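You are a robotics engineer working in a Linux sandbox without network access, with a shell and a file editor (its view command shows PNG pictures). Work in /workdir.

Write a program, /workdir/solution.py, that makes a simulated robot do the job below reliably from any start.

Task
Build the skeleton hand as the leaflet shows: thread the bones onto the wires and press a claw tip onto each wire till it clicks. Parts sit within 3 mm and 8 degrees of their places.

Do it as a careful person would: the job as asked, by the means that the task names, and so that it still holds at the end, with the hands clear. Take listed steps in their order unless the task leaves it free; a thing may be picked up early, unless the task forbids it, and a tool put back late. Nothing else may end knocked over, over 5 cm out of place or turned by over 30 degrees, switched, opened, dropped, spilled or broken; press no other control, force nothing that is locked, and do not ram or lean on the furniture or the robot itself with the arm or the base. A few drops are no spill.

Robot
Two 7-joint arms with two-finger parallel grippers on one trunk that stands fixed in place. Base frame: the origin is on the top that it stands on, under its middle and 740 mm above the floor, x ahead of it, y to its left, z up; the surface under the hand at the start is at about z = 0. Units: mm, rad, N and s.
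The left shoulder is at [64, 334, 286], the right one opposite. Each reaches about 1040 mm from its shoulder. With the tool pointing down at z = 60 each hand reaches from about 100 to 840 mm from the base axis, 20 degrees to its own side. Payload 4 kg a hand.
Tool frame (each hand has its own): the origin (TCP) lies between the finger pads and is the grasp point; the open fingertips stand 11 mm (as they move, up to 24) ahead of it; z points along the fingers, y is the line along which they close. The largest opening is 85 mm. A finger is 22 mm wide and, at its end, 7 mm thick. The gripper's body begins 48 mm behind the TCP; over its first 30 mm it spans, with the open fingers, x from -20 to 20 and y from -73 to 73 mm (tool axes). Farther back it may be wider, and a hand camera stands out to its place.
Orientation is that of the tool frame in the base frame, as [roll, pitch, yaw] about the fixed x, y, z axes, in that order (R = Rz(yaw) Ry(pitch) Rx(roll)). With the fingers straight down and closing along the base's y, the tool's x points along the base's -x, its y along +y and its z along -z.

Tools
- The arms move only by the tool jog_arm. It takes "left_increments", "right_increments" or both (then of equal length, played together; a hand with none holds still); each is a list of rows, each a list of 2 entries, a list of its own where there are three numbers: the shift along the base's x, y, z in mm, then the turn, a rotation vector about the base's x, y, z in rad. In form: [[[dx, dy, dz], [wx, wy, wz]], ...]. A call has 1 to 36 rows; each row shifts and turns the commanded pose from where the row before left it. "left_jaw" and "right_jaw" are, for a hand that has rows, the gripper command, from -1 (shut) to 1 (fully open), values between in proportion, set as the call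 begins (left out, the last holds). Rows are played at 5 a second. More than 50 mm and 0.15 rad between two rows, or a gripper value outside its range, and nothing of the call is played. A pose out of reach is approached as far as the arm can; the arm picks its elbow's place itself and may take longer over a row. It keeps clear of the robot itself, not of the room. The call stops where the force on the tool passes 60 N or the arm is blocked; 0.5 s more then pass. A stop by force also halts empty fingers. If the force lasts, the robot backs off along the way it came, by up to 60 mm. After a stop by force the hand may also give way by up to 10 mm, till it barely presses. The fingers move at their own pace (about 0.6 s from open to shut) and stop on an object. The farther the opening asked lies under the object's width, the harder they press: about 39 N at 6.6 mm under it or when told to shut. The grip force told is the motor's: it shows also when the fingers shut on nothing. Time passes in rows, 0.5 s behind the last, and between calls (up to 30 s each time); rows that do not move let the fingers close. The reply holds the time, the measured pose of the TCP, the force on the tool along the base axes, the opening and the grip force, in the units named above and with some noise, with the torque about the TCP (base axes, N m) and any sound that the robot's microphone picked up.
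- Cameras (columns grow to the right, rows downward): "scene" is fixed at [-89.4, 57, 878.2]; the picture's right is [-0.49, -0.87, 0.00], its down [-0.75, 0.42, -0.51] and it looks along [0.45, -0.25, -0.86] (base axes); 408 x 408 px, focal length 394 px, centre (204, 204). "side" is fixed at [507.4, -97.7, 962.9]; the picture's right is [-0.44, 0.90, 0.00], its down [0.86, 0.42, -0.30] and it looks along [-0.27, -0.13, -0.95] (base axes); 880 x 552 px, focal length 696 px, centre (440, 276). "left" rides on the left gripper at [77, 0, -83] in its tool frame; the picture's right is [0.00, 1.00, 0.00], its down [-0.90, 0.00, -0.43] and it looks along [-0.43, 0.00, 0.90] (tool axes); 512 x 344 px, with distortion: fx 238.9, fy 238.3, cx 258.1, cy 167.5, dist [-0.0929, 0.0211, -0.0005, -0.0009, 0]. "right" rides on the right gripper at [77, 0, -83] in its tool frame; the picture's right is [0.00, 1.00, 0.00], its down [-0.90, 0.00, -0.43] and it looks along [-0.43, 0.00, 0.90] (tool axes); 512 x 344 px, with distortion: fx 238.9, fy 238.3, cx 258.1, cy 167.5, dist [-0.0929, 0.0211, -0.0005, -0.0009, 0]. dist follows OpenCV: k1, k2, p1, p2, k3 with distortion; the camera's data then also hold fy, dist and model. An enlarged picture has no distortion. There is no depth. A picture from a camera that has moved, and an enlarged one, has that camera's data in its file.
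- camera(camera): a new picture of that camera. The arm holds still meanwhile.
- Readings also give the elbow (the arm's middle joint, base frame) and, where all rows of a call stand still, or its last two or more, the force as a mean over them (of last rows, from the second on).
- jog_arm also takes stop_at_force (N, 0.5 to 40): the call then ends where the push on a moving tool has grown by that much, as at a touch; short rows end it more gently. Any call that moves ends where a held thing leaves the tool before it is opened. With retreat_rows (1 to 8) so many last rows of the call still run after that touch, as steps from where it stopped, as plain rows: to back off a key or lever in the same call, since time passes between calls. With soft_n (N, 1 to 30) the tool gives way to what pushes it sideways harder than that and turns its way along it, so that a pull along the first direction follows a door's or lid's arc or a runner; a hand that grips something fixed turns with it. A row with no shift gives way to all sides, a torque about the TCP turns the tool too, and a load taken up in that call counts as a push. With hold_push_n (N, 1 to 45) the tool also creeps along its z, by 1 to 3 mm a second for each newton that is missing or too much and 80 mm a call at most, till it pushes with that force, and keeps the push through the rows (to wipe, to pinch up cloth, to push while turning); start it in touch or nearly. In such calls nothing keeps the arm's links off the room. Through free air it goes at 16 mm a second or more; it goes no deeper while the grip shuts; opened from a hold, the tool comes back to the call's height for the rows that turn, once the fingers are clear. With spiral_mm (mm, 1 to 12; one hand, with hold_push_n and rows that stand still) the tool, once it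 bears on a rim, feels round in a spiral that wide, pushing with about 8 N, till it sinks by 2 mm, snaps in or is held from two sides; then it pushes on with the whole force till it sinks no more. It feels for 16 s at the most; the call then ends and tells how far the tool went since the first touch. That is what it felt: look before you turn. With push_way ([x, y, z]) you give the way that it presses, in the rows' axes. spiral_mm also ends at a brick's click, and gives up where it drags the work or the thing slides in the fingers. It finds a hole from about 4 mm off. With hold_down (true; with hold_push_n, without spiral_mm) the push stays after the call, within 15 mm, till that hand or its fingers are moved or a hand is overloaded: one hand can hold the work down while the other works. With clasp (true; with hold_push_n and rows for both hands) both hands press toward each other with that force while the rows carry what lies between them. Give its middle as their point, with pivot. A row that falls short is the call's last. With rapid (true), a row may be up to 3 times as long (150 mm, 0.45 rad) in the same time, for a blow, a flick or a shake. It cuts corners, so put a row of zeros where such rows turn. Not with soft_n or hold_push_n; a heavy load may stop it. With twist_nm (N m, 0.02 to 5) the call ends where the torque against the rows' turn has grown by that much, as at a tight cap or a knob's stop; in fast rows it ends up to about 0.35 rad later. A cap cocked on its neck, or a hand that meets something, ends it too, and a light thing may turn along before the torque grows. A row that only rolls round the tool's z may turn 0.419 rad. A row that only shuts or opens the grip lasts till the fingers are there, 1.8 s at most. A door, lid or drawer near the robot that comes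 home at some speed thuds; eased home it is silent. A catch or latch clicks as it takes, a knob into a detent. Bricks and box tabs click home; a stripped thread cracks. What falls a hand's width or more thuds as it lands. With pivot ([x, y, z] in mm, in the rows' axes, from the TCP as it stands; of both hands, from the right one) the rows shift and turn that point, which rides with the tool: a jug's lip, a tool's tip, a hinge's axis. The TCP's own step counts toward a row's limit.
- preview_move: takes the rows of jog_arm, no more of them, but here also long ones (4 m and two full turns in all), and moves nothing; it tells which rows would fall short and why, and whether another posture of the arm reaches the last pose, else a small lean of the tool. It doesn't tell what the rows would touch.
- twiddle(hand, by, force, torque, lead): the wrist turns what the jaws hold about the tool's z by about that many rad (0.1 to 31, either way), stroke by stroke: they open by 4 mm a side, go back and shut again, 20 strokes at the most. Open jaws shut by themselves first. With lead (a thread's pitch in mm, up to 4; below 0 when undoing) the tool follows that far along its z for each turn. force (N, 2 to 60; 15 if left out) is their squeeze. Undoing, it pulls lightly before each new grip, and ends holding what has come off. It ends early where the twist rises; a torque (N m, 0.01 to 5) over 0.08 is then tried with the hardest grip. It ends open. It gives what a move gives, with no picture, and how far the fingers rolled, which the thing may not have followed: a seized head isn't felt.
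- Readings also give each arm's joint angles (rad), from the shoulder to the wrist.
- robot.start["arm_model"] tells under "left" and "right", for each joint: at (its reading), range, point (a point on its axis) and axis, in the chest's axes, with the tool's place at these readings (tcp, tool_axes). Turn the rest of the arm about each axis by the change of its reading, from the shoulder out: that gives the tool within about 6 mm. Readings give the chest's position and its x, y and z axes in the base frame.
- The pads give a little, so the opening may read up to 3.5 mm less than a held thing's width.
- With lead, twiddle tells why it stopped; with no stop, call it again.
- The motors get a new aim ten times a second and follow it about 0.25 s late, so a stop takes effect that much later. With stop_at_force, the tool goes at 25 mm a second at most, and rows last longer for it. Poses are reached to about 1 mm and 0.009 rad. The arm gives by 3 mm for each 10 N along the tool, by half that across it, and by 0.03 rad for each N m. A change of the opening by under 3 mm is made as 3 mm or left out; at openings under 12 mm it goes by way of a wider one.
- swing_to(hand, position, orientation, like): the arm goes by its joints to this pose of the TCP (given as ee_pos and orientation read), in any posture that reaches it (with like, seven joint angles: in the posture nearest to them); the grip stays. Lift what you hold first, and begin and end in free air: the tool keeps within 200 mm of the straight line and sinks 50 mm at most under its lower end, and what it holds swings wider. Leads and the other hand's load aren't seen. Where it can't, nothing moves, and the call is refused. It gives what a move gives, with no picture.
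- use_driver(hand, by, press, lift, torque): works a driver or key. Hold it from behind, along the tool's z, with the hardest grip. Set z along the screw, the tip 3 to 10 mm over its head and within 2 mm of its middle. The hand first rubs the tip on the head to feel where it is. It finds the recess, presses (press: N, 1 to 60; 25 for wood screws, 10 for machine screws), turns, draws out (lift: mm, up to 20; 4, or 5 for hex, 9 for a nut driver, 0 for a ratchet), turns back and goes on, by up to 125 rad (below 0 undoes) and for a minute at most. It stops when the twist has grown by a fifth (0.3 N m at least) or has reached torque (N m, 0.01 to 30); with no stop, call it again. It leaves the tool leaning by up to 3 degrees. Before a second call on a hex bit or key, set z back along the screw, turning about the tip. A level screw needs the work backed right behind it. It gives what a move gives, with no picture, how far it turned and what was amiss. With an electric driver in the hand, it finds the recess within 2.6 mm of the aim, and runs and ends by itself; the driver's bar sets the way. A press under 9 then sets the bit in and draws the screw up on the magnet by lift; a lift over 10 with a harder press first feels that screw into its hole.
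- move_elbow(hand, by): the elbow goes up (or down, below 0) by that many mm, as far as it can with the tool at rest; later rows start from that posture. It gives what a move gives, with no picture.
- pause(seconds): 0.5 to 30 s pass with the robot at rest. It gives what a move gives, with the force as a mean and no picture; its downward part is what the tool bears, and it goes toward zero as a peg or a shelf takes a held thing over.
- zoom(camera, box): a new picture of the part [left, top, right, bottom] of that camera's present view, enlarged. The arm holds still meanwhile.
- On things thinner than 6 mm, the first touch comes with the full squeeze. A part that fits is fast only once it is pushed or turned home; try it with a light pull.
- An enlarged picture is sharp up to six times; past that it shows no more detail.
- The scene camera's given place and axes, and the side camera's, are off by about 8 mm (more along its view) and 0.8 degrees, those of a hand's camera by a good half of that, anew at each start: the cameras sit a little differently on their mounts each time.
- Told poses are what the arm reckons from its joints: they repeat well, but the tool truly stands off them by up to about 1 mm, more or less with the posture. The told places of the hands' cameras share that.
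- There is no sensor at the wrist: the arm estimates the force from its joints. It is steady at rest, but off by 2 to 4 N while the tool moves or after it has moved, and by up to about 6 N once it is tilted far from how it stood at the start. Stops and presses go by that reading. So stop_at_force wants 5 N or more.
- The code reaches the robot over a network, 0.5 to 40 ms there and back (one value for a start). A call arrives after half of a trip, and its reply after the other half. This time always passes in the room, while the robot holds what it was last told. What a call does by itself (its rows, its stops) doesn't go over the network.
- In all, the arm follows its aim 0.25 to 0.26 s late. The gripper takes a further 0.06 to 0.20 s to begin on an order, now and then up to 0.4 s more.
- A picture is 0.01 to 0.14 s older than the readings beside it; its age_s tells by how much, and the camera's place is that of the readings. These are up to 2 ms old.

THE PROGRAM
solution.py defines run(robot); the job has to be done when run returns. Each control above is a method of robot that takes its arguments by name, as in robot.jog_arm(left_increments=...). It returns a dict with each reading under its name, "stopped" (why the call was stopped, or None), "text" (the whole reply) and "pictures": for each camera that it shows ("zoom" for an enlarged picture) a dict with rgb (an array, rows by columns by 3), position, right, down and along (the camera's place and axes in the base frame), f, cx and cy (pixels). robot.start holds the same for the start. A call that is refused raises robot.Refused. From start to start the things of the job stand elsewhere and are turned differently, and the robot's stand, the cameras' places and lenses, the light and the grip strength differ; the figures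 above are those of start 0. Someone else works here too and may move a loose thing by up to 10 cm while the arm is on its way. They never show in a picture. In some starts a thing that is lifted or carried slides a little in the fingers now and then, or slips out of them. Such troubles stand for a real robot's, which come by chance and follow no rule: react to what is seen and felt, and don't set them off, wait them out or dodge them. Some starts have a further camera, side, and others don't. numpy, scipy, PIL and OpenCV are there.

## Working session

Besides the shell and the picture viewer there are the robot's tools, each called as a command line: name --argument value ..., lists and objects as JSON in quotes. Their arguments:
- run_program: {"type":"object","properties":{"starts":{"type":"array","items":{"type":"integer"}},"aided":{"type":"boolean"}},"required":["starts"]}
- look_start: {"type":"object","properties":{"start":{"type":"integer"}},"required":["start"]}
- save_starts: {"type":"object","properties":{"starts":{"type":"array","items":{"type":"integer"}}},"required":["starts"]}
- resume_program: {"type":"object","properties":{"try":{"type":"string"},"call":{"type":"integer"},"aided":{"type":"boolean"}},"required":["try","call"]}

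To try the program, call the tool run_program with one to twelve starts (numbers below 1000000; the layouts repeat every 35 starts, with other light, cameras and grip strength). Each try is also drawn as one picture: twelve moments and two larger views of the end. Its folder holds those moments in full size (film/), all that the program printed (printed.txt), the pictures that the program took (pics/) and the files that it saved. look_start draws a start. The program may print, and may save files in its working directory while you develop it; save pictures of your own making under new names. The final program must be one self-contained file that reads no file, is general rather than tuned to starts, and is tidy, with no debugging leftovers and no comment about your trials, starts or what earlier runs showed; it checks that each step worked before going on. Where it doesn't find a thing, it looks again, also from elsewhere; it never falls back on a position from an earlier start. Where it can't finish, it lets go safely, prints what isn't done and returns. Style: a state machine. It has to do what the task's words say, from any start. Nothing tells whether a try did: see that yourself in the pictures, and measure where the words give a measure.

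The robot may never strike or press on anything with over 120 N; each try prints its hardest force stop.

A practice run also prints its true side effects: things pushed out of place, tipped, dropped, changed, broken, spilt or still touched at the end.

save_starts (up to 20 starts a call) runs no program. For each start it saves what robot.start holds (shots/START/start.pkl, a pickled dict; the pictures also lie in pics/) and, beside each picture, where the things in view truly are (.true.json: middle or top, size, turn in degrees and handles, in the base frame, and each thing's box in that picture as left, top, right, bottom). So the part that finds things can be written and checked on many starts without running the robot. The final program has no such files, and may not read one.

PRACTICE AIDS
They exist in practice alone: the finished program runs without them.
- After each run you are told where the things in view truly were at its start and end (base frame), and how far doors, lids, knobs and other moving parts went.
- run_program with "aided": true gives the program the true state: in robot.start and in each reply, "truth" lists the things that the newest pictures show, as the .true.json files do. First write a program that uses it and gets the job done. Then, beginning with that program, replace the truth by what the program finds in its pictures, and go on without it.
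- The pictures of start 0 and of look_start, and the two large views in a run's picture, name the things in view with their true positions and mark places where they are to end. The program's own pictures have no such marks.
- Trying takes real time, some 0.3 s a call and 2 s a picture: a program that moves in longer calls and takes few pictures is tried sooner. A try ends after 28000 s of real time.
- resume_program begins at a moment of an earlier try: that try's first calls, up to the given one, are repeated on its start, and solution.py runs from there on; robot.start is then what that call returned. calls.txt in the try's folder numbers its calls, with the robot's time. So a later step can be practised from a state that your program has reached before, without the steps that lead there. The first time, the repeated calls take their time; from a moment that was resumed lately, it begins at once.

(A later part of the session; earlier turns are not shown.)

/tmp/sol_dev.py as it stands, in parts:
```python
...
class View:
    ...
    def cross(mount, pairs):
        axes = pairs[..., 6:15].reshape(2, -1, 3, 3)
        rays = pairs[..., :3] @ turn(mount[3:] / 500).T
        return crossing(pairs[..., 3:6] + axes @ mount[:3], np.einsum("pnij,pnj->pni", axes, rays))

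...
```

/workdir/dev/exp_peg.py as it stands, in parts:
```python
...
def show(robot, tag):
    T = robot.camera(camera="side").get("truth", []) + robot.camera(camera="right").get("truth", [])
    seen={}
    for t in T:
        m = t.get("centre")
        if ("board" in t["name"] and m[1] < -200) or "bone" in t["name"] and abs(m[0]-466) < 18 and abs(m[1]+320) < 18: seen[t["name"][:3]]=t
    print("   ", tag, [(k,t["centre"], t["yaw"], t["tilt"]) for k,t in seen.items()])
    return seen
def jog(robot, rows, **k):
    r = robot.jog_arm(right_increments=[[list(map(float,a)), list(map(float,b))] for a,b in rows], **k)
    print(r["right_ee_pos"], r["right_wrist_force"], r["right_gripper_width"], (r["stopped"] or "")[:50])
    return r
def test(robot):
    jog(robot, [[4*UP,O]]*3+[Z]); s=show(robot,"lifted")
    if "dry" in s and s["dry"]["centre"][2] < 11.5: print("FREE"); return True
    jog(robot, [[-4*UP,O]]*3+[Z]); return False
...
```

resume_program --try "031_start33" --call 173 --aided true

```text
start 33: the program ran to its end; ended at 205 s after 10 calls; force stops 0; side effects: sh long index is still touched; picture: runs/032_start33/film.png
truly, at the start (base frame, mm): bony palm middle [401.0, -103.0, 87.0], turned -19.0 degrees; long finger bone middle [264.0, -182.0, 21.0], turned 151.0 degrees; long finger bone middle [466.0, -320.0, 34.0], turned 115.0 degrees; long finger bone middle [492.0, 7.0, 33.0], turned 66.0 degrees; long finger bone middle [349.0, -431.0, 21.0], turned 151.0 degrees; long finger bone middle [298.0, -409.0, 21.0], turned -54.0 degrees; short finger bone middle [232.0, -59.0, 14.0], turned -31.0 degrees; short finger bone middle [318.0, -228.0, 14.0], turned 132.0 degrees; short finger bone middle [382.0, 202.0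, 10.0], turned -75.0 degrees; short finger bone middle [233.0, -289.0, 14.0], turned -114.0 degrees; claw tip middle [272.0, 20.0, 7.0], turned 16.0 degrees; claw tip middle [457.0, -284.0, 7.0], turned -81.0 degrees; claw tip middle [464.0, -235.0, 7.0], turned -13.0 degrees; claw tip middle [409.0, -386.0, 19.0], turned 61.0 degrees; claw tip middle [360.0, -283.0, 7.0], turned -69.0 degrees; drying board middle [397.0, -345.0, 10.0], turned -90.0 degrees
truly, at the end (base frame, mm): bony palm middle [401.0, -103.0, 87.0], turned -19.0 degrees; long finger bone middle [466.0, -125.0, 98.0], turned -171.0 degrees; long finger bone middle [466.0, -319.0, 46.0], turned 128.0 degrees; long finger bone middle [334.0, -80.0, 79.0], turned 94.0 degrees; long finger bone middle [349.0, -432.0, 21.0], turned 151.0 degrees; long finger bone middle [298.0, -409.0, 21.0], turned -54.0 degrees; short finger bone middle [232.0, -59.0, 14.0], turned -31.0 degrees; short finger bone middle [318.0, -228.0, 14.0], turned 132.0 degrees; short finger bone middle [382.0, 202.0, 10.0], turned -75.0 degrees; short finger bone middle [233.0, -289.0, 14.0], turned -114.0 degrees; claw tip middle [272.0, 20.0, 7.0], turned 16.0 degrees; claw tip middle [457.0, -284.0, 7.0], turned -81.0 degrees; claw tip middle [464.0, -235.0, 7.0], turned -12.0 degrees; claw tip middle [468.0, -414.0, 7.0], turned 55.0 degrees; claw tip middle [360.0, -282.0, 7.0], turned -70.0 degrees; drying board middle [402.0, -359.0, 10.0], turned -76.0 degrees
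    0 [('lon', [466.0, -319.0, 34.0], 128.0, 1), ('dry', [405.0, -359.0, 10.0], -77.0, 0)]
variant 6 0.28
[466.3, -318.6, 39.2] [-5.2, -2.8, 14.1] 19.2 
[468.4, -318.4, 37.8] [-1.9, -1.0, 11.1] 19.2 
    rocked [('lon', [468.0, -318.0, 33.0], 128.0, 1), ('dry', [404.0, -359.0, 10.0], -76.0, 0)]
[466.4, -319.4, 39.0] [-1.2, -0.8, 2.0] 19.2 
[466.2, -318.8, 51.0] [-1.1, 0.4, -0.1] 19.2 
    lifted [('lon', [466.0, -319.0, 46.0], 128.0, 1), ('dry', [402.0, -359.0, 10.0], -76.0, 0)]
FREE
```

```bash
cd /workdir && grep -A3 "WORK_LOOSE" runs/031_start33/log.txt | cut -c1-100 | tail -4; ./py - <<'E'
import json
json.dump({'code':'''
ph=np.linspace(0,2*np.pi,37)
for down,ang,rad in ((7,0.25,4),(8,0.25,6)):
    print("variant",down,ang,rad)
    jog(robot, [[-down/4*UP,O]]*4+[Z,Z])
    pos=rad*np.minimum(1,np.minimum(ph,2*np.pi-ph))[:,None]*np.c_[np.cos(1.5*ph),np.sin(1.5*ph),0*ph]
    rot=ang*np.sin(3*ph)[:,None]*R[:,0]
    jog(robot, list(zip(np.diff(pos,axis=0),np.diff(rot,axis=0))), pivot=[0,0,-27]); show(robot,"rocked")
    jog(robot, [[down/4*UP,O]]*4)
    if test(robot): break
'''}, open('dev/opt.json','w'))
E
```

```text
[401] t=434 WORK_LOOSE right ('long bone', 3)
     move 402 [466.4, -317.4, 39.4] F [-1.3, -0.1, 2.1] w 19.2 corner 15.0  
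     move 403 [465.7, -317.0, 38.7] F [-2.1, -0.4, 2.3] w 19.2 corner 14.3  
     move 404 [466.8, -317.6, 39.0] F [-2.4, -0.6, 2.2] w 33.5 corner 14.6  
```

resume_program --try "031_start33" --call 303 --aided true

```text
start 33: the program ran to its end; ended at 360 s after 20 calls; force stops 0; side effects: sh long index is still touched; picture: runs/033_start33/film.png
truly, at the start (base frame, mm): bony palm middle [401.0, -103.0, 87.0], turned -19.0 degrees; long finger bone middle [264.0, -182.0, 21.0], turned 151.0 degrees; long finger bone middle [466.0, -320.0, 34.0], turned 115.0 degrees; long finger bone middle [492.0, 7.0, 33.0], turned 66.0 degrees; long finger bone middle [349.0, -431.0, 21.0], turned 151.0 degrees; long finger bone middle [298.0, -409.0, 21.0], turned -54.0 degrees; short finger bone middle [232.0, -59.0, 14.0], turned -31.0 degrees; short finger bone middle [318.0, -228.0, 14.0], turned 132.0 degrees; short finger bone middle [382.0, 202.0, 10.0], turned -75.0 degrees; short finger bone middle [233.0, -289.0, 14.0], turned -114.0 degrees; claw tip middle [272.0, 20.0, 7.0], turned 16.0 degrees; claw tip middle [457.0, -284.0, 7.0], turned -81.0 degrees; claw tip middle [464.0, -235.0, 7.0], turned -13.0 degrees; claw tip middle [409.0, -386.0, 19.0], turned 61.0 degrees; claw tip middle [360.0, -283.0, 7.0], turned -69.0 degrees; drying board middle [397.0, -345.0, 10.0], turned -90.0 degrees
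truly, at the end (base frame, mm): bony palm middle [401.0, -103.0, 87.0], turned -19.0 degrees; long finger bone middle [466.0, -125.0, 98.0], turned -171.0 degrees; long finger bone middle [465.0, -317.0, 37.0], turned 128.0 degrees; long finger bone middle [334.0, -80.0, 79.0], turned 94.0 degrees; long finger bone middle [371.0, -92.0, 109.0], turned -136.0 degrees; long finger bone middle [298.0, -409.0, 21.0], turned -54.0 degrees; short finger bone middle [232.0, -59.0, 14.0], turned -31.0 degrees; short finger bone middle [318.0, -228.0, 14.0], turned 132.0 degrees; short finger bone middle [382.0, 202.0, 10.0], turned -75.0 degrees; short finger bone middle [233.0, -289.0, 14.0], turned -114.0 degrees; claw tip middle [272.0, 20.0, 7.0], turned 16.0 degrees; claw tip middle [457.0, -278.0, 7.0], turned -102.0 degrees; claw tip middle [464.0, -235.0, 7.0], turned -12.0 degrees; claw tip middle [468.0, -417.0, 7.0], turned 56.0 degrees; claw tip middle [360.0, -282.0, 7.0], turned -70.0 degrees; drying board middle [403.0, -354.0, 12.0], turned -81.0 degrees
    0 [('lon', [465.0, -318.0, 34.0], 127.0, 1), ('dry', [404.0, -357.0, 10.0], -78.0, 0)]
variant 7 0.25 4
[467.0, -318.4, 38.4] [-4.1, -2.5, 14.6] 19.2 
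[466.6, -316.3, 37.8] [-4.3, 2.3, 16.1] 19.2 
    rocked [('lon', [465.0, -316.0, 34.0], 128.0, 5), ('dry', [406.0, -357.0, 10.0], -77.0, 0)]
[465.7, -317.8, 38.4] [-2.2, -0.1, 1.5] 19.2 
[465.7, -317.9, 51.3] [-1.6, -0.7, -0.7] 19.2 
    lifted [('lon', [464.0, -318.0, 47.0], 128.0, 3), ('dry', [405.0, -359.0, 20.0], -77.0, 5)]
[465.5, -317.6, 38.7] [-2.1, 0.1, 0.7] 19.2 
variant 8 0.25 6
[466.0, -317.6, 38.2] [-5.5, -0.2, 14.8] 19.2 
[465.5, -316.1, 35.9] [-5.9, 0.9, 10.8] 19.2 
    rocked [('lon', [464.0, -316.0, 34.0], 128.0, 6), ('dry', [403.0, -356.0, 10.0], -78.0, 0)]
[466.7, -317.4, 39.9] [-1.5, 0.6, -0.9] 19.2 
[465.7, -317.8, 50.9] [-0.4, -2.0, 0.6] 19.2 
    lifted [('lon', [464.0, -318.0, 48.0], 128.0, 5), ('dry', [405.0, -359.0, 20.0], -77.0, 6)]
[466.3, -317.5, 39.5] [-3.9, 0.9, 6.2] 19.2
```

resume_program --try "031_start33" --call 402 --aided true

```text
start 33: the program ran to its end; ended at 461 s after 19 calls; force stops 0; side effects: none; picture: runs/034_start33/film.png
truly, at the start (base frame, mm): bony palm middle [401.0, -103.0, 87.0], turned -19.0 degrees; long finger bone middle [264.0, -182.0, 21.0], turned 151.0 degrees; long finger bone middle [466.0, -320.0, 34.0], turned 115.0 degrees; long finger bone middle [492.0, 7.0, 33.0], turned 66.0 degrees; long finger bone middle [349.0, -431.0, 21.0], turned 151.0 degrees; long finger bone middle [298.0, -409.0, 21.0], turned -54.0 degrees; short finger bone middle [232.0, -59.0, 14.0], turned -31.0 degrees; short finger bone middle [318.0, -228.0, 14.0], turned 132.0 degrees; short finger bone middle [382.0, 202.0, 10.0], turned -75.0 degrees; short finger bone middle [233.0, -289.0, 14.0], turned -114.0 degrees; claw tip middle [272.0, 20.0, 7.0], turned 16.0 degrees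; claw tip middle [457.0, -284.0, 7.0], turned -81.0 degrees; claw tip middle [464.0, -235.0, 7.0], turned -13.0 degrees; claw tip middle [409.0, -386.0, 19.0], turned 61.0 degrees; claw tip middle [360.0, -283.0, 7.0], turned -69.0 degrees; drying board middle [397.0, -345.0, 10.0], turned -90.0 degrees
truly, at the end (base frame, mm): bony palm middle [401.0, -103.0, 87.0], turned -19.0 degrees; long finger bone middle [466.0, -125.0, 98.0], turned -171.0 degrees; long finger bone middle [442.0, -313.0, 35.0], turned 134.0 degrees; long finger bone middle [334.0, -80.0, 79.0], turned 94.0 degrees; long finger bone middle [371.0, -92.0, 109.0], turned -136.0 degrees; long finger bone middle [306.0, -444.0, 21.0], turned -109.0 degrees; short finger bone middle [232.0, -59.0, 14.0], turned -31.0 degrees; short finger bone middle [318.0, -228.0, 14.0], turned 132.0 degrees; short finger bone middle [382.0, 202.0, 10.0], turned -75.0 degrees; short finger bone middle [233.0, -289.0, 14.0], turned -114.0 degrees; claw tip middle [272.0, 20.0, 7.0], turned 16.0 degrees; claw tip middle [458.0, -263.0, 7.0], turned -141.0 degrees; claw tip middle [464.0, -235.0, 7.0], turned -12.0 degrees; claw tip middle [467.0, -416.0, 7.0], turned 59.0 degrees; claw tip middle [363.0, -274.0, 7.0], turned -77.0 degrees; drying board middle [385.0, -359.0, 10.0], turned -72.0 degrees
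    0 [('lon', [460.0, -318.0, 33.0], 112.0, 1), ('dry', [392.0, -340.0, 10.0], -93.0, 0)]
variant 7 0.25 4
[467.1, -317.3, 39.2] [-5.8, 0.3, 18.0] 19.2 
[469.4, -316.8, 36.5] [1.7, 1.6, 11.9] 19.5 
    rocked [('lon', [460.0, -317.0, 34.0], 115.0, 11), ('dry', [390.0, -343.0, 11.0], -89.0, 1)]
[466.0, -316.9, 38.3] [-3.3, -1.1, -1.1] 19.5 
[466.3, -317.3, 50.5] [-2.3, 1.5, -0.8] 19.5 
    lifted [('lon', [456.0, -318.0, 48.0], 117.0, 11), ('dry', [387.0, -347.0, 24.0], -87.0, 3)]
[466.1, -317.1, 38.9] [-1.8, 0.9, 0.5] 19.5 
variant 8 0.25 6
[467.8, -318.4, 36.3] [-1.5, -2.5, 12.2] 19.5 
[470.2, -315.3, 36.1] [2.2, 0.8, 7.1] 19.5 
    rocked [('lon', [457.0, -315.0, 36.0], 114.0, 21), ('dry', [384.0, -341.0, 11.0], -88.0, 2)]
[465.9, -317.7, 38.9] [-1.3, -0.2, 0.4] 19.5 
[466.4, -317.6, 51.5] [-1.9, -0.4, 0.7] 0.0 stopped in row 4 (right hand): the held thing left
    lifted [('dry', [385.0, -359.0, 10.0], -72.0, 0)]
FREE
```

```bash
cd /workdir && ./py - <<'E'
import json
json.dump({'code':'''
tcp=np.array(robot.start["right_ee_pos"])
side=R[:,1]*np.sign(R[:2,1]@(np.array([403,-357])-tcp[:2]))
print(side)
axis=np.cross(UP,side)
jog(robot, [[-6/4*UP,O]]*4+[Z,Z])
piv=tcp+side*17+R[:,2]*24.3
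for k in range(4):
    p=np.array(robot.pause(seconds=0.5)["right_ee_pos"])
    jog(robot, [[-0.2*UP*(k<2),axis*0.05]]*3+[Z], pivot=(piv-p).tolist()); show(robot,"pry%d"%k)
jog(robot, [[4*UP,O]]*5+[Z]); show(robot,"lifted")
'''}, open('dev/opt.json','w'))
E
```

```text
(no output)
```

resume_program --try "031_start33" --call 303 --aided true

```text
start 33: the program ran to its end; ended at 346 s after 22 calls; force stops 0; side effects: sh long index is still touched; picture: runs/035_start33/film.png
truly, at the start (base frame, mm): bony palm middle [401.0, -103.0, 87.0], turned -19.0 degrees; long finger bone middle [264.0, -182.0, 21.0], turned 151.0 degrees; long finger bone middle [466.0, -320.0, 34.0], turned 115.0 degrees; long finger bone middle [492.0, 7.0, 33.0], turned 66.0 degrees; long finger bone middle [349.0, -431.0, 21.0], turned 151.0 degrees; long finger bone middle [298.0, -409.0, 21.0], turned -54.0 degrees; short finger bone middle [232.0, -59.0, 14.0], turned -31.0 degrees; short finger bone middle [318.0, -228.0, 14.0], turned 132.0 degrees; short finger bone middle [382.0, 202.0, 10.0], turned -75.0 degrees; short finger bone middle [233.0, -289.0, 14.0], turned -114.0 degrees; claw tip middle [272.0, 20.0, 7.0], turned 16.0 degrees; claw tip middle [457.0, -284.0, 7.0], turned -81.0 degrees; claw tip middle [464.0, -235.0, 7.0], turned -13.0 degrees; claw tip middle [409.0, -386.0, 19.0], turned 61.0 degrees; claw tip middle [360.0, -283.0, 7.0], turned -69.0 degrees; drying board middle [397.0, -345.0, 10.0], turned -90.0 degrees
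truly, at the end (base frame, mm): bony palm middle [401.0, -103.0, 87.0], turned -19.0 degrees; long finger bone middle [466.0, -125.0, 98.0], turned -171.0 degrees; long finger bone middle [459.0, -328.0, 51.0], turned 129.0 degrees; long finger bone middle [334.0, -80.0, 79.0], turned 94.0 degrees; long finger bone middle [371.0, -92.0, 109.0], turned -136.0 degrees; long finger bone middle [298.0, -409.0, 21.0], turned -54.0 degrees; short finger bone middle [232.0, -59.0, 14.0], turned -31.0 degrees; short finger bone middle [318.0, -228.0, 14.0], turned 132.0 degrees; short finger bone middle [382.0, 202.0, 10.0], turned -75.0 degrees; short finger bone middle [233.0, -289.0, 14.0], turned -114.0 degrees; claw tip middle [272.0, 20.0, 7.0], turned 16.0 degrees; claw tip middle [457.0, -284.0, 7.0], turned -81.0 degrees; claw tip middle [464.0, -235.0, 7.0], turned -12.0 degrees; claw tip middle [360.0, -282.0, 7.0], turned -70.0 degrees; drying board middle [403.0, -358.0, 10.0], turned -77.0 degrees; leaflet middle [630.0, -151.0, 133.0], turned -89.0 degrees
    0 [('lon', [465.0, -318.0, 34.0], 127.0, 1), ('dry', [404.0, -357.0, 10.0], -78.0, 0)]
[-0.49739788 -0.86752107 -0.00159265]
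[466.8, -318.3, 38.7] [-3.3, -2.5, 12.9] 19.2 
[465.3, -320.6, 39.0] [-0.9, 1.7, 10.8] 19.5 
    pry0 [('lon', [464.0, -320.0, 35.0], 128.0, 6), ('dry', [405.0, -358.0, 11.0], -77.0, 2)]
[464.0, -323.8, 44.7] [-2.4, 1.3, 21.1] 21.6 
    pry1 [('lon', [463.0, -322.0, 40.0], 129.0, 11), ('dry', [405.0, -359.0, 14.0], -77.0, 5)]
[462.5, -325.1, 47.1] [-4.0, 6.6, 24.2] 24.7 
    pry2 [('lon', [462.0, -322.0, 41.0], 128.0, 17), ('dry', [405.0, -359.0, 14.0], -77.0, 5)]
[460.1, -332.9, 41.0] [-1.6, -2.1, 8.5] 18.7 
    pry3 [('lon', [461.0, -329.0, 34.0], 129.0, 35), ('dry', [403.0, -358.0, 10.0], -77.0, 0)]
[457.7, -332.1, 57.9] [-0.1, 0.7, 1.0] 18.7 
    lifted [('lon', [459.0, -328.0, 51.0], 129.0, 35), ('dry', [403.0, -358.0, 10.0], -77.0, 0)]
```

```bash
cd /workdir && ./py - <<'E'
import json
json.dump({'code':'''
tcp=np.array(robot.start["right_ee_pos"])
side=R[:,1]*np.sign(R[:2,1]@(np.array([403,-357])-tcp[:2]))
print(side)
axis=np.cross(UP,side)
piv=side*17+R[:,2]*24.3
jog(robot, [[-6/4*UP,O]]*4+[[O,axis*0.05]]*13+[Z]*2+[[6/4*UP,O]]*4, pivot=piv.tolist()); show(robot,"pried")
jog(robot, [[4*UP,O]]*3+[Z]); show(robot,"lifted")
'''}, open('dev/opt.json','w'))
E
```

```text
(no output)
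```

resume_program --try "031_start33" --call 173 --aided true

```text
start 33: the program ran to its end; ended at 201 s after 8 calls; force stops 0; side effects: sh long index is still touched; picture: runs/036_start33/film.png
truly, at the start (base frame, mm): bony palm middle [401.0, -103.0, 87.0], turned -19.0 degrees; long finger bone middle [264.0, -182.0, 21.0], turned 151.0 degrees; long finger bone middle [466.0, -320.0, 34.0], turned 115.0 degrees; long finger bone middle [492.0, 7.0, 33.0], turned 66.0 degrees; long finger bone middle [349.0, -431.0, 21.0], turned 151.0 degrees; long finger bone middle [298.0, -409.0, 21.0], turned -54.0 degrees; short finger bone middle [232.0, -59.0, 14.0], turned -31.0 degrees; short finger bone middle [318.0, -228.0, 14.0], turned 132.0 degrees; short finger bone middle [382.0, 202.0, 10.0], turned -75.0 degrees; short finger bone middle [233.0, -289.0, 14.0], turned -114.0 degrees; claw tip middle [272.0, 20.0, 7.0], turned 16.0 degrees; claw tip middle [457.0, -284.0, 7.0], turned -81.0 degrees; claw tip middle [464.0, -235.0, 7.0], turned -13.0 degrees; claw tip middle [409.0, -386.0, 19.0], turned 61.0 degrees; claw tip middle [360.0, -283.0, 7.0], turned -69.0 degrees; drying board middle [397.0, -345.0, 10.0], turned -90.0 degrees
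truly, at the end (base frame, mm): bony palm middle [401.0, -103.0, 87.0], turned -19.0 degrees; long finger bone middle [466.0, -125.0, 98.0], turned -171.0 degrees; long finger bone middle [455.0, -322.0, 40.0], turned 127.0 degrees; long finger bone middle [334.0, -80.0, 79.0], turned 94.0 degrees; long finger bone middle [349.0, -432.0, 21.0], turned 151.0 degrees; long finger bone middle [298.0, -409.0, 21.0], turned -54.0 degrees; short finger bone middle [232.0, -59.0, 14.0], turned -31.0 degrees; short finger bone middle [318.0, -228.0, 14.0], turned 132.0 degrees; short finger bone middle [382.0, 202.0, 10.0], turned -75.0 degrees; short finger bone middle [233.0, -289.0, 14.0], turned -114.0 degrees; claw tip middle [272.0, 20.0, 7.0], turned 16.0 degrees; claw tip middle [457.0, -284.0, 7.0], turned -81.0 degrees; claw tip middle [464.0, -235.0, 7.0], turned -12.0 degrees; claw tip middle [468.0, -414.0, 7.0], turned 55.0 degrees; claw tip middle [360.0, -282.0, 7.0], turned -70.0 degrees; drying board middle [401.0, -360.0, 13.0], turned -77.0 degrees
    0 [('lon', [466.0, -319.0, 34.0], 128.0, 1), ('dry', [405.0, -359.0, 10.0], -77.0, 0)]
[-0.96503958 -0.26209935  0.00159264]
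[453.6, -321.7, 42.8] [3.2, 3.1, 16.0] 26.8 
    pried [('lon', [457.0, -320.0, 34.0], 127.0, 16), ('dry', [401.0, -360.0, 10.0], -77.0, 0)]
[450.6, -323.7, 50.8] [-1.9, -1.8, 2.8] 19.2 
    lifted [('lon', [455.0, -322.0, 40.0], 127.0, 25), ('dry', [401.0, -360.0, 13.0], -77.0, 2)]
```

resume_program --try "031_start33" --call 402 --aided true

```text
start 33: the program ran to its end; ended at 442 s after 8 calls; force stops 0; side effects: sh long index is still touched; picture: runs/037_start33/film.png
truly, at the start (base frame, mm): bony palm middle [401.0, -103.0, 87.0], turned -19.0 degrees; long finger bone middle [264.0, -182.0, 21.0], turned 151.0 degrees; long finger bone middle [466.0, -320.0, 34.0], turned 115.0 degrees; long finger bone middle [492.0, 7.0, 33.0], turned 66.0 degrees; long finger bone middle [349.0, -431.0, 21.0], turned 151.0 degrees; long finger bone middle [298.0, -409.0, 21.0], turned -54.0 degrees; short finger bone middle [232.0, -59.0, 14.0], turned -31.0 degrees; short finger bone middle [318.0, -228.0, 14.0], turned 132.0 degrees; short finger bone middle [382.0, 202.0, 10.0], turned -75.0 degrees; short finger bone middle [233.0, -289.0, 14.0], turned -114.0 degrees; claw tip middle [272.0, 20.0, 7.0], turned 16.0 degrees; claw tip middle [457.0, -284.0, 7.0], turned -81.0 degrees; claw tip middle [464.0, -235.0, 7.0], turned -13.0 degrees; claw tip middle [409.0, -386.0, 19.0], turned 61.0 degrees; claw tip middle [360.0, -283.0, 7.0], turned -69.0 degrees; drying board middle [397.0, -345.0, 10.0], turned -90.0 degrees
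truly, at the end (base frame, mm): bony palm middle [401.0, -103.0, 87.0], turned -19.0 degrees; long finger bone middle [466.0, -125.0, 98.0], turned -171.0 degrees; long finger bone middle [463.0, -331.0, 50.0], turned 67.0 degrees; long finger bone middle [334.0, -80.0, 79.0], turned 94.0 degrees; long finger bone middle [371.0, -92.0, 109.0], turned -136.0 degrees; long finger bone middle [298.0, -409.0, 21.0], turned -54.0 degrees; short finger bone middle [232.0, -59.0, 14.0], turned -31.0 degrees; short finger bone middle [318.0, -228.0, 14.0], turned 132.0 degrees; short finger bone middle [382.0, 202.0, 10.0], turned -75.0 degrees; short finger bone middle [233.0, -289.0, 14.0], turned -114.0 degrees; claw tip middle [272.0, 20.0, 7.0], turned 16.0 degrees; claw tip middle [457.0, -281.0, 7.0], turned -87.0 degrees; claw tip middle [464.0, -235.0, 7.0], turned -12.0 degrees; claw tip middle [468.0, -414.0, 7.0], turned 55.0 degrees; claw tip middle [363.0, -274.0, 7.0], turned -77.0 degrees; drying board middle [386.0, -331.0, 22.0], turned -102.0 degrees
    0 [('lon', [460.0, -318.0, 33.0], 112.0, 1), ('dry', [392.0, -340.0, 10.0], -93.0, 0)]
[-2.96325543e-06 -9.99999824e-01  5.92646147e-04]
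[466.6, -335.7, 44.6] [-1.7, -2.0, 1.5] 19.2 
    pried [('lon', [463.0, -332.0, 39.0], 69.0, 39), ('dry', [387.0, -340.0, 13.0], -96.0, 4)]
[466.6, -335.0, 56.3] [-2.0, 0.5, -0.8] 19.2 
    lifted [('lon', [463.0, -331.0, 50.0], 67.0, 39), ('dry', [386.0, -331.0, 22.0], -102.0, 7)]
```

```bash
cd /workdir && ./py - <<'E'
import json
json.dump({'code':'''
for down,ang in ((7,0.3),(10,0.3),(10,0.5)):
    print("variant",down,ang)
    jog(robot, [[-down/4*UP,O]]*4+[Z,Z])
    n=int(ang/0.1)
    jog(robot, [[O,ang/n*UP]]*n+[Z]); show(robot,"twisted")
    jog(robot, [[O,s*ang/n*UP] for s in np.repeat([-1,-1,1,1,-1,-1,1],n)]+[Z]); show(robot,"back")
    jog(robot, [[down/4*UP,O]]*4)
    if test(robot): break
'''}, open('dev/opt.json','w'))
E
```

```text
(no output)
```

resume_program --try "031_start33" --call 303 --aided true

```text
start 33: the program ran to its end; ended at 369 s after 38 calls; force stops 0; side effects: sh long index is still touched; picture: runs/038_start33/film.png
truly, at the start (base frame, mm): bony palm middle [401.0, -103.0, 87.0], turned -19.0 degrees; long finger bone middle [264.0, -182.0, 21.0], turned 151.0 degrees; long finger bone middle [466.0, -320.0, 34.0], turned 115.0 degrees; long finger bone middle [492.0, 7.0, 33.0], turned 66.0 degrees; long finger bone middle [349.0, -431.0, 21.0], turned 151.0 degrees; long finger bone middle [298.0, -409.0, 21.0], turned -54.0 degrees; short finger bone middle [232.0, -59.0, 14.0], turned -31.0 degrees; short finger bone middle [318.0, -228.0, 14.0], turned 132.0 degrees; short finger bone middle [382.0, 202.0, 10.0], turned -75.0 degrees; short finger bone middle [233.0, -289.0, 14.0], turned -114.0 degrees; claw tip middle [272.0, 20.0, 7.0], turned 16.0 degrees; claw tip middle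 [457.0, -284.0, 7.0], turned -81.0 degrees; claw tip middle [464.0, -235.0, 7.0], turned -13.0 degrees; claw tip middle [409.0, -386.0, 19.0], turned 61.0 degrees; claw tip middle [360.0, -283.0, 7.0], turned -69.0 degrees; drying board middle [397.0, -345.0, 10.0], turned -90.0 degrees
truly, at the end (base frame, mm): bony palm middle [401.0, -103.0, 87.0], turned -19.0 degrees; long finger bone middle [466.0, -125.0, 98.0], turned -171.0 degrees; long finger bone middle [462.0, -316.0, 35.0], turned 127.0 degrees; long finger bone middle [334.0, -80.0, 79.0], turned 94.0 degrees; long finger bone middle [371.0, -92.0, 109.0], turned -136.0 degrees; long finger bone middle [298.0, -409.0, 21.0], turned -54.0 degrees; short finger bone middle [232.0, -59.0, 14.0], turned -31.0 degrees; short finger bone middle [317.0, -217.0, 14.0], turned 160.0 degrees; short finger bone middle [382.0, 202.0, 10.0], turned -75.0 degrees; short finger bone middle [233.0, -289.0, 14.0], turned -114.0 degrees; claw tip middle [272.0, 20.0, 7.0], turned 16.0 degrees; claw tip middle [469.0, -265.0, 7.0], turned -126.0 degrees; claw tip middle [464.0, -235.0, 7.0], turned -12.0 degrees; claw tip middle [470.0, -415.0, 7.0], turned 47.0 degrees; claw tip middle [396.0, -200.0, 7.0], turned -51.0 degrees; drying board middle [390.0, -317.0, 11.0], turned -108.0 degrees
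    0 [('lon', [465.0, -318.0, 34.0], 127.0, 1), ('dry', [404.0, -357.0, 10.0], -78.0, 0)]
variant 7 0.3
[467.0, -318.4, 38.4] [-3.4, -2.6, 13.1] 19.2 
[467.1, -319.1, 38.3] [-4.6, -3.8, 14.3] 19.5 
    twisted [('lon', [465.0, -319.0, 34.0], 143.0, 0), ('dry', [405.0, -358.0, 10.0], -78.0, 0)]
[467.6, -318.4, 37.5] [-4.3, -2.9, 14.1] 19.2 
    back [('lon', [465.0, -318.0, 33.0], 127.0, 0), ('dry', [405.0, -358.0, 10.0], -78.0, 0)]
[465.5, -317.7, 38.2] [-2.1, -0.9, -0.5] 19.2 
[466.4, -317.4, 50.9] [-1.3, -0.5, -0.2] 19.2 
    lifted [('lon', [464.0, -317.0, 47.0], 127.0, 1), ('dry', [404.0, -356.0, 19.0], -78.0, 4)]
[465.8, -317.4, 38.9] [-2.7, 0.5, 1.3] 19.5 
variant 10 0.3
[467.6, -318.1, 36.1] [-3.7, -1.6, 15.8] 19.2 
[470.4, -318.3, 36.3] [0.5, -1.8, 13.0] 19.5 
    twisted [('lon', [467.0, -318.0, 33.0], 143.0, 0), ('dry', [418.0, -372.0, 10.0], -62.0, 0)]
[468.8, -316.1, 36.1] [-2.8, 2.7, 17.9] 19.5 
    back [('lon', [465.0, -314.0, 33.0], 126.0, 0), ('dry', [397.0, -338.0, 10.0], -90.0, 0)]
[465.8, -318.3, 38.6] [-3.1, -0.5, 0.8] 19.5 
[466.4, -317.6, 50.1] [-2.0, 2.0, -1.7] 19.5 
    lifted [('lon', [462.0, -316.0, 47.0], 126.0, 0), ('dry', [395.0, -342.0, 23.0], -89.0, 1)]
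[465.7, -318.0, 38.5] [-0.7, -0.2, 0.4] 19.5 
variant 10 0.5
[465.8, -317.6, 36.2] [-5.5, -0.3, 15.7] 19.5 
[468.8, -317.2, 36.2] [-1.6, -1.2, 16.5] 19.5 
    twisted [('lon', [464.0, -318.0, 33.0], 154.0, 0), ('dry', [417.0, -373.0, 10.0], -61.0, 0)]
[469.3, -320.4, 36.1] [-1.8, -2.9, 14.3] 19.5 
    back [('lon', [465.0, -318.0, 33.0], 125.0, 0), ('dry', [393.0, -317.0, 10.0], -110.0, 0)]
[465.5, -317.5, 38.4] [-1.2, -1.8, 0.5] 19.5 
[465.9, -317.9, 50.3] [0.2, 0.8, -0.2] 19.2 
    lifted [('lon', [462.0, -316.0, 47.0], 127.0, 0), ('dry', [390.0, -318.0, 20.0], -108.0, 3)]
[465.9, -317.5, 38.8] [-1.0, -0.4, 3.1] 19.2
```

```bash
cd /workdir && ./py - <<'E'
import json
json.dump({'code':'''
for down,ang in ((9,0.3),(10,0.36)):
    print("variant",down,ang)
    jog(robot, [[-down/4*UP,O]]*4+[Z,Z])
    for ax in (R[:,1],-R[:,1],R[:,0],-R[:,0]):
        jog(robot, [[O,s*ang/5*ax] for s in np.repeat([1,0,-1],[5,1,5])], pivot=[0,0,-27]); show(robot,"rocked %s"%np.round(np.cross(ax,UP),1))
    jog(robot, [[down/4*UP,O]]*4)
    if test(robot): break
'''}, open('dev/opt.json','w'))
E
```

```text
(no output)
```

resume_program --try "031_start33" --call 303 --aided true

```text
start 33: the program ran to its end; ended at 366 s after 38 calls; force stops 0; side effects: sh long index is still touched; picture: runs/039_start33/film.png
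truly, at the start (base frame, mm): bony palm middle [401.0, -103.0, 87.0], turned -19.0 degrees; long finger bone middle [264.0, -182.0, 21.0], turned 151.0 degrees; long finger bone middle [466.0, -320.0, 34.0], turned 115.0 degrees; long finger bone middle [492.0, 7.0, 33.0], turned 66.0 degrees; long finger bone middle [349.0, -431.0, 21.0], turned 151.0 degrees; long finger bone middle [298.0, -409.0, 21.0], turned -54.0 degrees; short finger bone middle [232.0, -59.0, 14.0], turned -31.0 degrees; short finger bone middle [318.0, -228.0, 14.0], turned 132.0 degrees; short finger bone middle [382.0, 202.0, 10.0], turned -75.0 degrees; short finger bone middle [233.0, -289.0, 14.0], turned -114.0 degrees; claw tip middle [272.0, 20.0, 7.0], turned 16.0 degrees; claw tip middle [457.0, -284.0, 7.0], turned -81.0 degrees; claw tip middle [464.0, -235.0, 7.0], turned -13.0 degrees; claw tip middle [409.0, -386.0, 19.0], turned 61.0 degrees; claw tip middle [360.0, -283.0, 7.0], turned -69.0 degrees; drying board middle [397.0, -345.0, 10.0], turned -90.0 degrees
truly, at the end (base frame, mm): bony palm middle [401.0, -103.0, 87.0], turned -19.0 degrees; long finger bone middle [466.0, -125.0, 98.0], turned -171.0 degrees; long finger bone middle [461.0, -316.0, 34.0], turned 128.0 degrees; long finger bone middle [334.0, -80.0, 79.0], turned 94.0 degrees; long finger bone middle [371.0, -92.0, 109.0], turned -136.0 degrees; long finger bone middle [298.0, -409.0, 21.0], turned -54.0 degrees; short finger bone middle [232.0, -59.0, 14.0], turned -31.0 degrees; short finger bone middle [318.0, -228.0, 14.0], turned 132.0 degrees; short finger bone middle [382.0, 202.0, 10.0], turned -75.0 degrees; short finger bone middle [233.0, -289.0, 14.0], turned -114.0 degrees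; claw tip middle [272.0, 20.0, 7.0], turned 16.0 degrees; claw tip middle [457.0, -283.0, 7.0], turned -83.0 degrees; claw tip middle [464.0, -235.0, 7.0], turned -12.0 degrees; claw tip middle [468.0, -414.0, 7.0], turned 55.0 degrees; claw tip middle [360.0, -282.0, 7.0], turned -70.0 degrees; drying board middle [400.0, -356.0, 10.0], turned -77.0 degrees
    0 [('lon', [465.0, -318.0, 34.0], 127.0, 1), ('dry', [404.0, -357.0, 10.0], -78.0, 0)]
variant 9 0.3
[467.3, -318.8, 37.9] [-2.4, -3.6, 14.7] 19.2 
[468.8, -319.7, 37.4] [-0.9, -5.5, 15.0] 19.2 
    rocked [ 0.9 -0.5  0. ] [('lon', [464.0, -318.0, 33.0], 127.0, 4), ('dry', [404.0, -358.0, 10.0], -78.0, 0)]
[468.4, -318.8, 35.9] [-2.4, -2.0, 13.5] 19.2 
    rocked [-0.9  0.5  0. ] [('lon', [465.0, -318.0, 34.0], 127.0, 1), ('dry', [404.0, -357.0, 10.0], -78.0, 0)]
[468.6, -318.2, 36.1] [0.5, -1.7, 14.0] 19.5 
    rocked [ 0.5  0.9 -0. ] [('lon', [466.0, -317.0, 34.0], 126.0, 4), ('dry', [404.0, -356.0, 10.0], -78.0, 0)]
[467.2, -317.0, 37.5] [-3.4, 0.4, 19.2] 19.5 
    rocked [-0.5 -0.9  0. ] [('lon', [464.0, -316.0, 34.0], 127.0, 6), ('dry', [404.0, -355.0, 10.0], -78.0, 0)]
[465.6, -318.0, 38.5] [-1.9, 1.1, -1.2] 19.2 
[465.8, -317.6, 50.2] [-2.0, -0.5, -0.5] 19.2 
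    lifted [('lon', [462.0, -317.0, 46.0], 128.0, 4), ('dry', [403.0, -358.0, 19.0], -77.0, 5)]
[465.6, -317.5, 38.7] [-2.3, -1.4, 0.5] 19.2 
variant 10 0.36
[466.9, -317.8, 37.3] [-4.8, -1.5, 17.6] 19.2 
[469.0, -319.1, 37.2] [-2.0, -2.8, 18.4] 19.2 
    rocked [ 0.9 -0.5  0. ] [('lon', [463.0, -316.0, 33.0], 128.0, 4), ('dry', [403.0, -357.0, 10.0], -77.0, 0)]
[468.1, -318.2, 36.1] [-2.0, -1.0, 16.8] 19.2 
    rocked [-0.9  0.5  0. ] [('lon', [464.0, -316.0, 34.0], 127.0, 2), ('dry', [402.0, -356.0, 10.0], -77.0, 0)]
[468.0, -317.9, 36.1] [-2.5, -0.4, 14.9] 19.2 
    rocked [ 0.5  0.9 -0. ] [('lon', [465.0, -316.0, 34.0], 127.0, 4), ('dry', [402.0, -355.0, 10.0], -78.0, 0)]
[467.7, -317.5, 38.5] [-4.4, -0.1, 20.1] 19.2 
    rocked [-0.5 -0.9  0. ] [('lon', [462.0, -315.0, 34.0], 127.0, 6), ('dry', [402.0, -355.0, 10.0], -78.0, 0)]
[465.3, -317.7, 38.8] [0.1, 0.4, 0.1] 19.2 
[465.3, -317.4, 50.9] [-3.1, 0.6, -0.4] 19.2 
    lifted [('lon', [460.0, -315.0, 46.0], 128.0, 5), ('dry', [401.0, -356.0, 19.0], -77.0, 5)]
[465.7, -317.6, 39.0] [-1.3, -1.2, 0.4] 19.2
```

```bash
cd /workdir && ./py - <<'E'
import json
json.dump({'code':'''
def rock(R, bias):
    jog(robot, [[-7/4*UP,O]]*4+[[bias*R[:,1]/2,O]]*2+[[O,s*0.056*R[:,0]] for s in np.repeat([1,-1,-1,1],5)]+[[7/4*UP-bias*R[:,1]/4,O]]*4, pivot=[0,0,-27]); show(robot,"rocked, bias %s"%np.round(bias*R[:2,1],1))
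for turn in (0,-1.57):
    if turn:
        jog(robot,[Z],right_jaw=-0.15); jog(robot,[[O,turn/12*UP]]*12); r=jog(robot,[Z],right_jaw=-1)
        R=Rotation.from_euler("xyz", r["right_orientation"]).as_matrix()
    done=False
    for bias in (-3,3):
        rock(R,bias*np.sign(R[0,1]))
        done=test(robot)
        if done: break
    if done: break
'''}, open('dev/opt.json','w'))
E
```

```text
(no output)
```

resume_program --try "031_start33" --call 303 --aided true

```text
start 33: the program ran to its end; ended at 375 s after 33 calls; force stops 0; side effects: sh long index is still touched; picture: runs/040_start33/film.png
truly, at the start (base frame, mm): bony palm middle [401.0, -103.0, 87.0], turned -19.0 degrees; long finger bone middle [264.0, -182.0, 21.0], turned 151.0 degrees; long finger bone middle [466.0, -320.0, 34.0], turned 115.0 degrees; long finger bone middle [492.0, 7.0, 33.0], turned 66.0 degrees; long finger bone middle [349.0, -431.0, 21.0], turned 151.0 degrees; long finger bone middle [298.0, -409.0, 21.0], turned -54.0 degrees; short finger bone middle [232.0, -59.0, 14.0], turned -31.0 degrees; short finger bone middle [318.0, -228.0, 14.0], turned 132.0 degrees; short finger bone middle [382.0, 202.0, 10.0], turned -75.0 degrees; short finger bone middle [233.0, -289.0, 14.0], turned -114.0 degrees; claw tip middle [272.0, 20.0, 7.0], turned 16.0 degrees; claw tip middle [457.0, -284.0, 7.0], turned -81.0 degrees; claw tip middle [464.0, -235.0, 7.0], turned -13.0 degrees; claw tip middle [409.0, -386.0, 19.0], turned 61.0 degrees; claw tip middle [360.0, -283.0, 7.0], turned -69.0 degrees; drying board middle [397.0, -345.0, 10.0], turned -90.0 degrees
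truly, at the end (base frame, mm): bony palm middle [401.0, -103.0, 87.0], turned -19.0 degrees; long finger bone middle [466.0, -125.0, 98.0], turned -171.0 degrees; long finger bone middle [463.0, -322.0, 35.0], turned 127.0 degrees; long finger bone middle [334.0, -80.0, 79.0], turned 94.0 degrees; long finger bone middle [371.0, -92.0, 109.0], turned -136.0 degrees; long finger bone middle [298.0, -409.0, 21.0], turned -54.0 degrees; short finger bone middle [232.0, -59.0, 14.0], turned -31.0 degrees; short finger bone middle [318.0, -228.0, 14.0], turned 132.0 degrees; short finger bone middle [382.0, 202.0, 10.0], turned -75.0 degrees; short finger bone middle [233.0, -289.0, 14.0], turned -114.0 degrees; claw tip middle [272.0, 20.0, 7.0], turned 16.0 degrees; claw tip middle [457.0, -284.0, 7.0], turned -81.0 degrees; claw tip middle [464.0, -235.0, 7.0], turned -12.0 degrees; claw tip middle [468.0, -414.0, 7.0], turned 55.0 degrees; claw tip middle [360.0, -282.0, 7.0], turned -70.0 degrees; drying board middle [403.0, -361.0, 10.0], turned -78.0 degrees
    0 [('lon', [465.0, -318.0, 34.0], 127.0, 1), ('dry', [404.0, -357.0, 10.0], -78.0, 0)]
[466.3, -317.7, 38.5] [-3.1, -1.5, -0.2] 19.2 
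    rocked, bias [-1.5 -2.6] [('lon', [465.0, -318.0, 35.0], 128.0, 4), ('dry', [405.0, -358.0, 12.0], -77.0, 2)]
[466.4, -317.7, 51.0] [-0.8, -0.4, -1.0] 19.2 
    lifted [('lon', [465.0, -318.0, 47.0], 128.0, 3), ('dry', [406.0, -358.0, 19.0], -77.0, 5)]
[465.9, -317.5, 38.2] [-2.5, 1.2, 1.3] 19.2 
[465.8, -317.2, 38.6] [-1.7, -1.2, 1.7] 19.2 
    rocked, bias [1.5 2.6] [('lon', [465.0, -318.0, 34.0], 128.0, 4), ('dry', [405.0, -358.0, 11.0], -77.0, 1)]
[466.1, -316.8, 50.1] [-2.3, -1.3, 0.0] 19.2 
    lifted [('lon', [465.0, -317.0, 46.0], 128.0, 3), ('dry', [406.0, -358.0, 18.0], -77.0, 5)]
[465.8, -318.3, 38.9] [-2.9, -1.3, 2.1] 19.2 
[465.8, -318.2, 38.8] [-2.1, -1.2, 3.6] 36.9 
[465.7, -317.4, 38.5] [-2.1, -1.0, 0.7] 36.9 
[465.7, -317.5, 38.4] [-2.6, -0.9, 2.3] 19.2 
[466.4, -317.7, 37.8] [-1.0, -0.3, 0.5] 19.2 
    rocked, bias [-2.6  1.5] [('lon', [466.0, -319.0, 34.0], 127.0, 0), ('dry', [405.0, -359.0, 10.0], -78.0, 0)]
[466.6, -318.2, 49.9] [-0.7, 1.1, 0.0] 19.2 
    lifted [('lon', [465.0, -320.0, 46.0], 127.0, 2), ('dry', [405.0, -359.0, 17.0], -78.0, 4)]
[466.0, -317.8, 37.8] [-3.6, 0.2, 0.8] 19.2 
[466.0, -317.8, 37.7] [-0.7, 0.2, 2.3] 19.2 
    rocked, bias [ 2.6 -1.5] [('lon', [464.0, -320.0, 34.0], 127.0, 0), ('dry', [404.0, -360.0, 10.0], -77.0, 0)]
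[465.6, -317.5, 50.3] [-2.4, 0.2, 0.6] 19.2 
    lifted [('lon', [464.0, -322.0, 47.0], 127.0, 2), ('dry', [404.0, -360.0, 17.0], -78.0, 4)]
[465.3, -317.9, 37.8] [-2.1, 0.1, 2.7] 19.2
```

resume_program --try "031_start33" --call 173 --aided true

```text
start 33: the program ran to its end; ended at 203 s after 8 calls; force stops 0; side effects: sh long index is still touched; picture: runs/041_start33/film.png
truly, at the start (base frame, mm): bony palm middle [401.0, -103.0, 87.0], turned -19.0 degrees; long finger bone middle [264.0, -182.0, 21.0], turned 151.0 degrees; long finger bone middle [466.0, -320.0, 34.0], turned 115.0 degrees; long finger bone middle [492.0, 7.0, 33.0], turned 66.0 degrees; long finger bone middle [349.0, -431.0, 21.0], turned 151.0 degrees; long finger bone middle [298.0, -409.0, 21.0], turned -54.0 degrees; short finger bone middle [232.0, -59.0, 14.0], turned -31.0 degrees; short finger bone middle [318.0, -228.0, 14.0], turned 132.0 degrees; short finger bone middle [382.0, 202.0, 10.0], turned -75.0 degrees; short finger bone middle [233.0, -289.0, 14.0], turned -114.0 degrees; claw tip middle [272.0, 20.0, 7.0], turned 16.0 degrees; claw tip middle [457.0, -284.0, 7.0], turned -81.0 degrees; claw tip middle [464.0, -235.0, 7.0], turned -13.0 degrees; claw tip middle [409.0, -386.0, 19.0], turned 61.0 degrees; claw tip middle [360.0, -283.0, 7.0], turned -69.0 degrees; drying board middle [397.0, -345.0, 10.0], turned -90.0 degrees
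truly, at the end (base frame, mm): bony palm middle [401.0, -103.0, 87.0], turned -19.0 degrees; long finger bone middle [466.0, -125.0, 98.0], turned -171.0 degrees; long finger bone middle [466.0, -318.0, 47.0], turned 128.0 degrees; long finger bone middle [334.0, -80.0, 79.0], turned 94.0 degrees; long finger bone middle [349.0, -432.0, 21.0], turned 151.0 degrees; long finger bone middle [298.0, -409.0, 21.0], turned -54.0 degrees; short finger bone middle [232.0, -59.0, 14.0], turned -31.0 degrees; short finger bone middle [318.0, -228.0, 14.0], turned 132.0 degrees; short finger bone middle [382.0, 202.0, 10.0], turned -75.0 degrees; short finger bone middle [233.0, -289.0, 14.0], turned -114.0 degrees; claw tip middle [272.0, 20.0, 7.0], turned 16.0 degrees; claw tip middle [457.0, -284.0, 7.0], turned -81.0 degrees; claw tip middle [464.0, -235.0, 7.0], turned -12.0 degrees; claw tip middle [468.0, -414.0, 7.0], turned 55.0 degrees; claw tip middle [360.0, -282.0, 7.0], turned -70.0 degrees; drying board middle [401.0, -359.0, 10.0], turned -76.0 degrees
    0 [('lon', [466.0, -319.0, 34.0], 128.0, 1), ('dry', [405.0, -359.0, 10.0], -77.0, 0)]
[466.5, -318.8, 38.6] [-1.6, -1.3, 0.9] 19.2 
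    rocked, bias [-2.9 -0.8] [('lon', [466.0, -318.0, 35.0], 128.0, 1), ('dry', [401.0, -359.0, 10.0], -76.0, 0)]
[466.1, -319.0, 50.6] [-3.0, -0.5, 0.2] 19.2 
    lifted [('lon', [466.0, -318.0, 47.0], 128.0, 1), ('dry', [401.0, -359.0, 10.0], -76.0, 0)]
FREE
```

```bash
cd /workdir && ./py - <<'E'
import json
json.dump({'code':'''
def rock(R):
    jog(robot, [[-7/4*UP,O]]*4+[[O,s*0.056*R[:,0]] for s in np.repeat([1,-1,-1,1],5)]+[[7/4*UP,O]]*4, pivot=[0,0,-27]); show(robot,"rocked, y %s"%np.round(R[:2,1],2))
for turn in (-0.785,0,-0.785,-0.785):
    if turn:
        jog(robot,[Z],right_jaw=-0.15); jog(robot,[[O,turn/12*UP]]*12); r=jog(robot,[Z],right_jaw=-1)
        R=Rotation.from_euler("xyz", r["right_orientation"]).as_matrix()
    rock(R)
    if test(robot): break
'''}, open('dev/opt.json','w'))
E
```

```text
(no output)
```

resume_program --try "031_start33" --call 303 --aided true

```text
start 33: the program ran to its end; ended at 383 s after 39 calls; force stops 0; side effects: none; picture: runs/042_start33/film.png
truly, at the start (base frame, mm): bony palm middle [401.0, -103.0, 87.0], turned -19.0 degrees; long finger bone middle [264.0, -182.0, 21.0], turned 151.0 degrees; long finger bone middle [466.0, -320.0, 34.0], turned 115.0 degrees; long finger bone middle [492.0, 7.0, 33.0], turned 66.0 degrees; long finger bone middle [349.0, -431.0, 21.0], turned 151.0 degrees; long finger bone middle [298.0, -409.0, 21.0], turned -54.0 degrees; short finger bone middle [232.0, -59.0, 14.0], turned -31.0 degrees; short finger bone middle [318.0, -228.0, 14.0], turned 132.0 degrees; short finger bone middle [382.0, 202.0, 10.0], turned -75.0 degrees; short finger bone middle [233.0, -289.0, 14.0], turned -114.0 degrees; claw tip middle [272.0, 20.0,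 7.0], turned 16.0 degrees; claw tip middle [457.0, -284.0, 7.0], turned -81.0 degrees; claw tip middle [464.0, -235.0, 7.0], turned -13.0 degrees; claw tip middle [409.0, -386.0, 19.0], turned 61.0 degrees; claw tip middle [360.0, -283.0, 7.0], turned -69.0 degrees; drying board middle [397.0, -345.0, 10.0], turned -90.0 degrees
truly, at the end (base frame, mm): bony palm middle [401.0, -103.0, 87.0], turned -19.0 degrees; long finger bone middle [457.0, -320.0, 35.0], turned 127.0 degrees; long finger bone middle [334.0, -80.0, 79.0], turned 94.0 degrees; long finger bone middle [371.0, -92.0, 109.0], turned -136.0 degrees; long finger bone middle [298.0, -409.0, 21.0], turned -54.0 degrees; short finger bone middle [232.0, -59.0, 14.0], turned -31.0 degrees; short finger bone middle [318.0, -228.0, 14.0], turned 132.0 degrees; short finger bone middle [382.0, 202.0, 10.0], turned -75.0 degrees; short finger bone middle [233.0, -289.0, 14.0], turned -114.0 degrees; claw tip middle [272.0, 20.0, 7.0], turned 16.0 degrees; claw tip middle [457.0, -284.0, 7.0], turned -81.0 degrees; claw tip middle [464.0, -235.0, 7.0], turned -12.0 degrees; claw tip middle [468.0, -414.0, 7.0], turned 55.0 degrees; claw tip middle [360.0, -282.0, 7.0], turned -70.0 degrees; drying board middle [399.0, -360.0, 11.0], turned -78.0 degrees; leaflet middle [630.0, -151.0, 133.0], turned -89.0 degrees
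    0 [('lon', [465.0, -318.0, 34.0], 127.0, 1), ('dry', [404.0, -357.0, 10.0], -78.0, 0)]
[465.4, -318.1, 38.6] [-1.0, 0.0, -0.1] 36.9 
[466.1, -317.7, 39.2] [-1.2, -0.9, 1.1] 36.9 
[466.0, -317.7, 39.4] [-2.6, 0.0, 1.6] 19.2 
[466.6, -317.9, 40.9] [-0.8, -0.6, 6.4] 18.7 
    rocked, y [0.96 0.26] [('lon', [466.0, -316.0, 34.0], 127.0, 2), ('dry', [407.0, -356.0, 10.0], -78.0, 0)]
[466.0, -317.8, 50.7] [0.1, -1.0, -1.3] 18.7 
    lifted [('lon', [465.0, -316.0, 44.0], 127.0, 1), ('dry', [407.0, -356.0, 17.0], -77.0, 4)]
[466.7, -318.1, 40.8] [-3.3, -1.1, 6.0] 18.7 
[467.5, -318.3, 41.1] [-1.0, -0.3, 4.5] 18.7 
    rocked, y [0.96 0.26] [('lon', [467.0, -316.0, 34.0], 127.0, 2), ('dry', [407.0, -356.0, 10.0], -78.0, 0)]
[466.0, -318.1, 50.9] [-1.5, -0.3, 1.1] 18.7 
    lifted [('lon', [465.0, -316.0, 44.0], 127.0, 2), ('dry', [407.0, -356.0, 17.0], -78.0, 4)]
[467.2, -318.5, 41.2] [-1.0, -1.2, 3.1] 18.7 
[465.9, -317.9, 39.1] [-2.9, -0.7, 1.0] 35.9 
[466.1, -317.5, 39.5] [-1.4, -2.1, -0.4] 35.9 
[465.8, -317.7, 39.1] [-0.4, -0.7, 0.2] 19.5 
[466.0, -317.7, 38.6] [-3.1, -0.9, 1.7] 19.2 
    rocked, y [ 0.87 -0.5 ] [('lon', [466.0, -318.0, 34.0], 128.0, 0), ('dry', [410.0, -359.0, 10.0], -77.0, 0)]
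[465.7, -317.4, 50.4] [-0.4, 1.8, -1.0] 19.2 
    lifted [('lon', [465.0, -318.0, 46.0], 128.0, 3), ('dry', [410.0, -358.0, 17.0], -77.0, 4)]
[465.6, -318.0, 38.7] [0.3, -0.6, 1.9] 19.2 
[465.6, -318.0, 38.7] [-0.6, -0.1, 3.2] 36.4 
[465.7, -317.5, 39.1] [-2.6, 0.7, 2.0] 36.4 
[465.7, -317.6, 39.0] [-2.7, 0.3, 0.8] 19.2 
[465.6, -318.3, 39.0] [-0.7, -1.4, -0.7] 19.2 
    rocked, y [ 0.26 -0.97] [('lon', [460.0, -319.0, 37.0], 127.0, 5), ('dry', [403.0, -360.0, 12.0], -77.0, 1)]
[465.4, -317.4, 50.3] [-3.6, -1.1, -1.6] 19.5 
    lifted [('lon', [457.0, -320.0, 48.0], 127.0, 2), ('dry', [401.0, -360.0, 19.0], -78.0, 4)]
[465.4, -317.4, 38.7] [-3.9, 0.2, 0.8] 19.2
```

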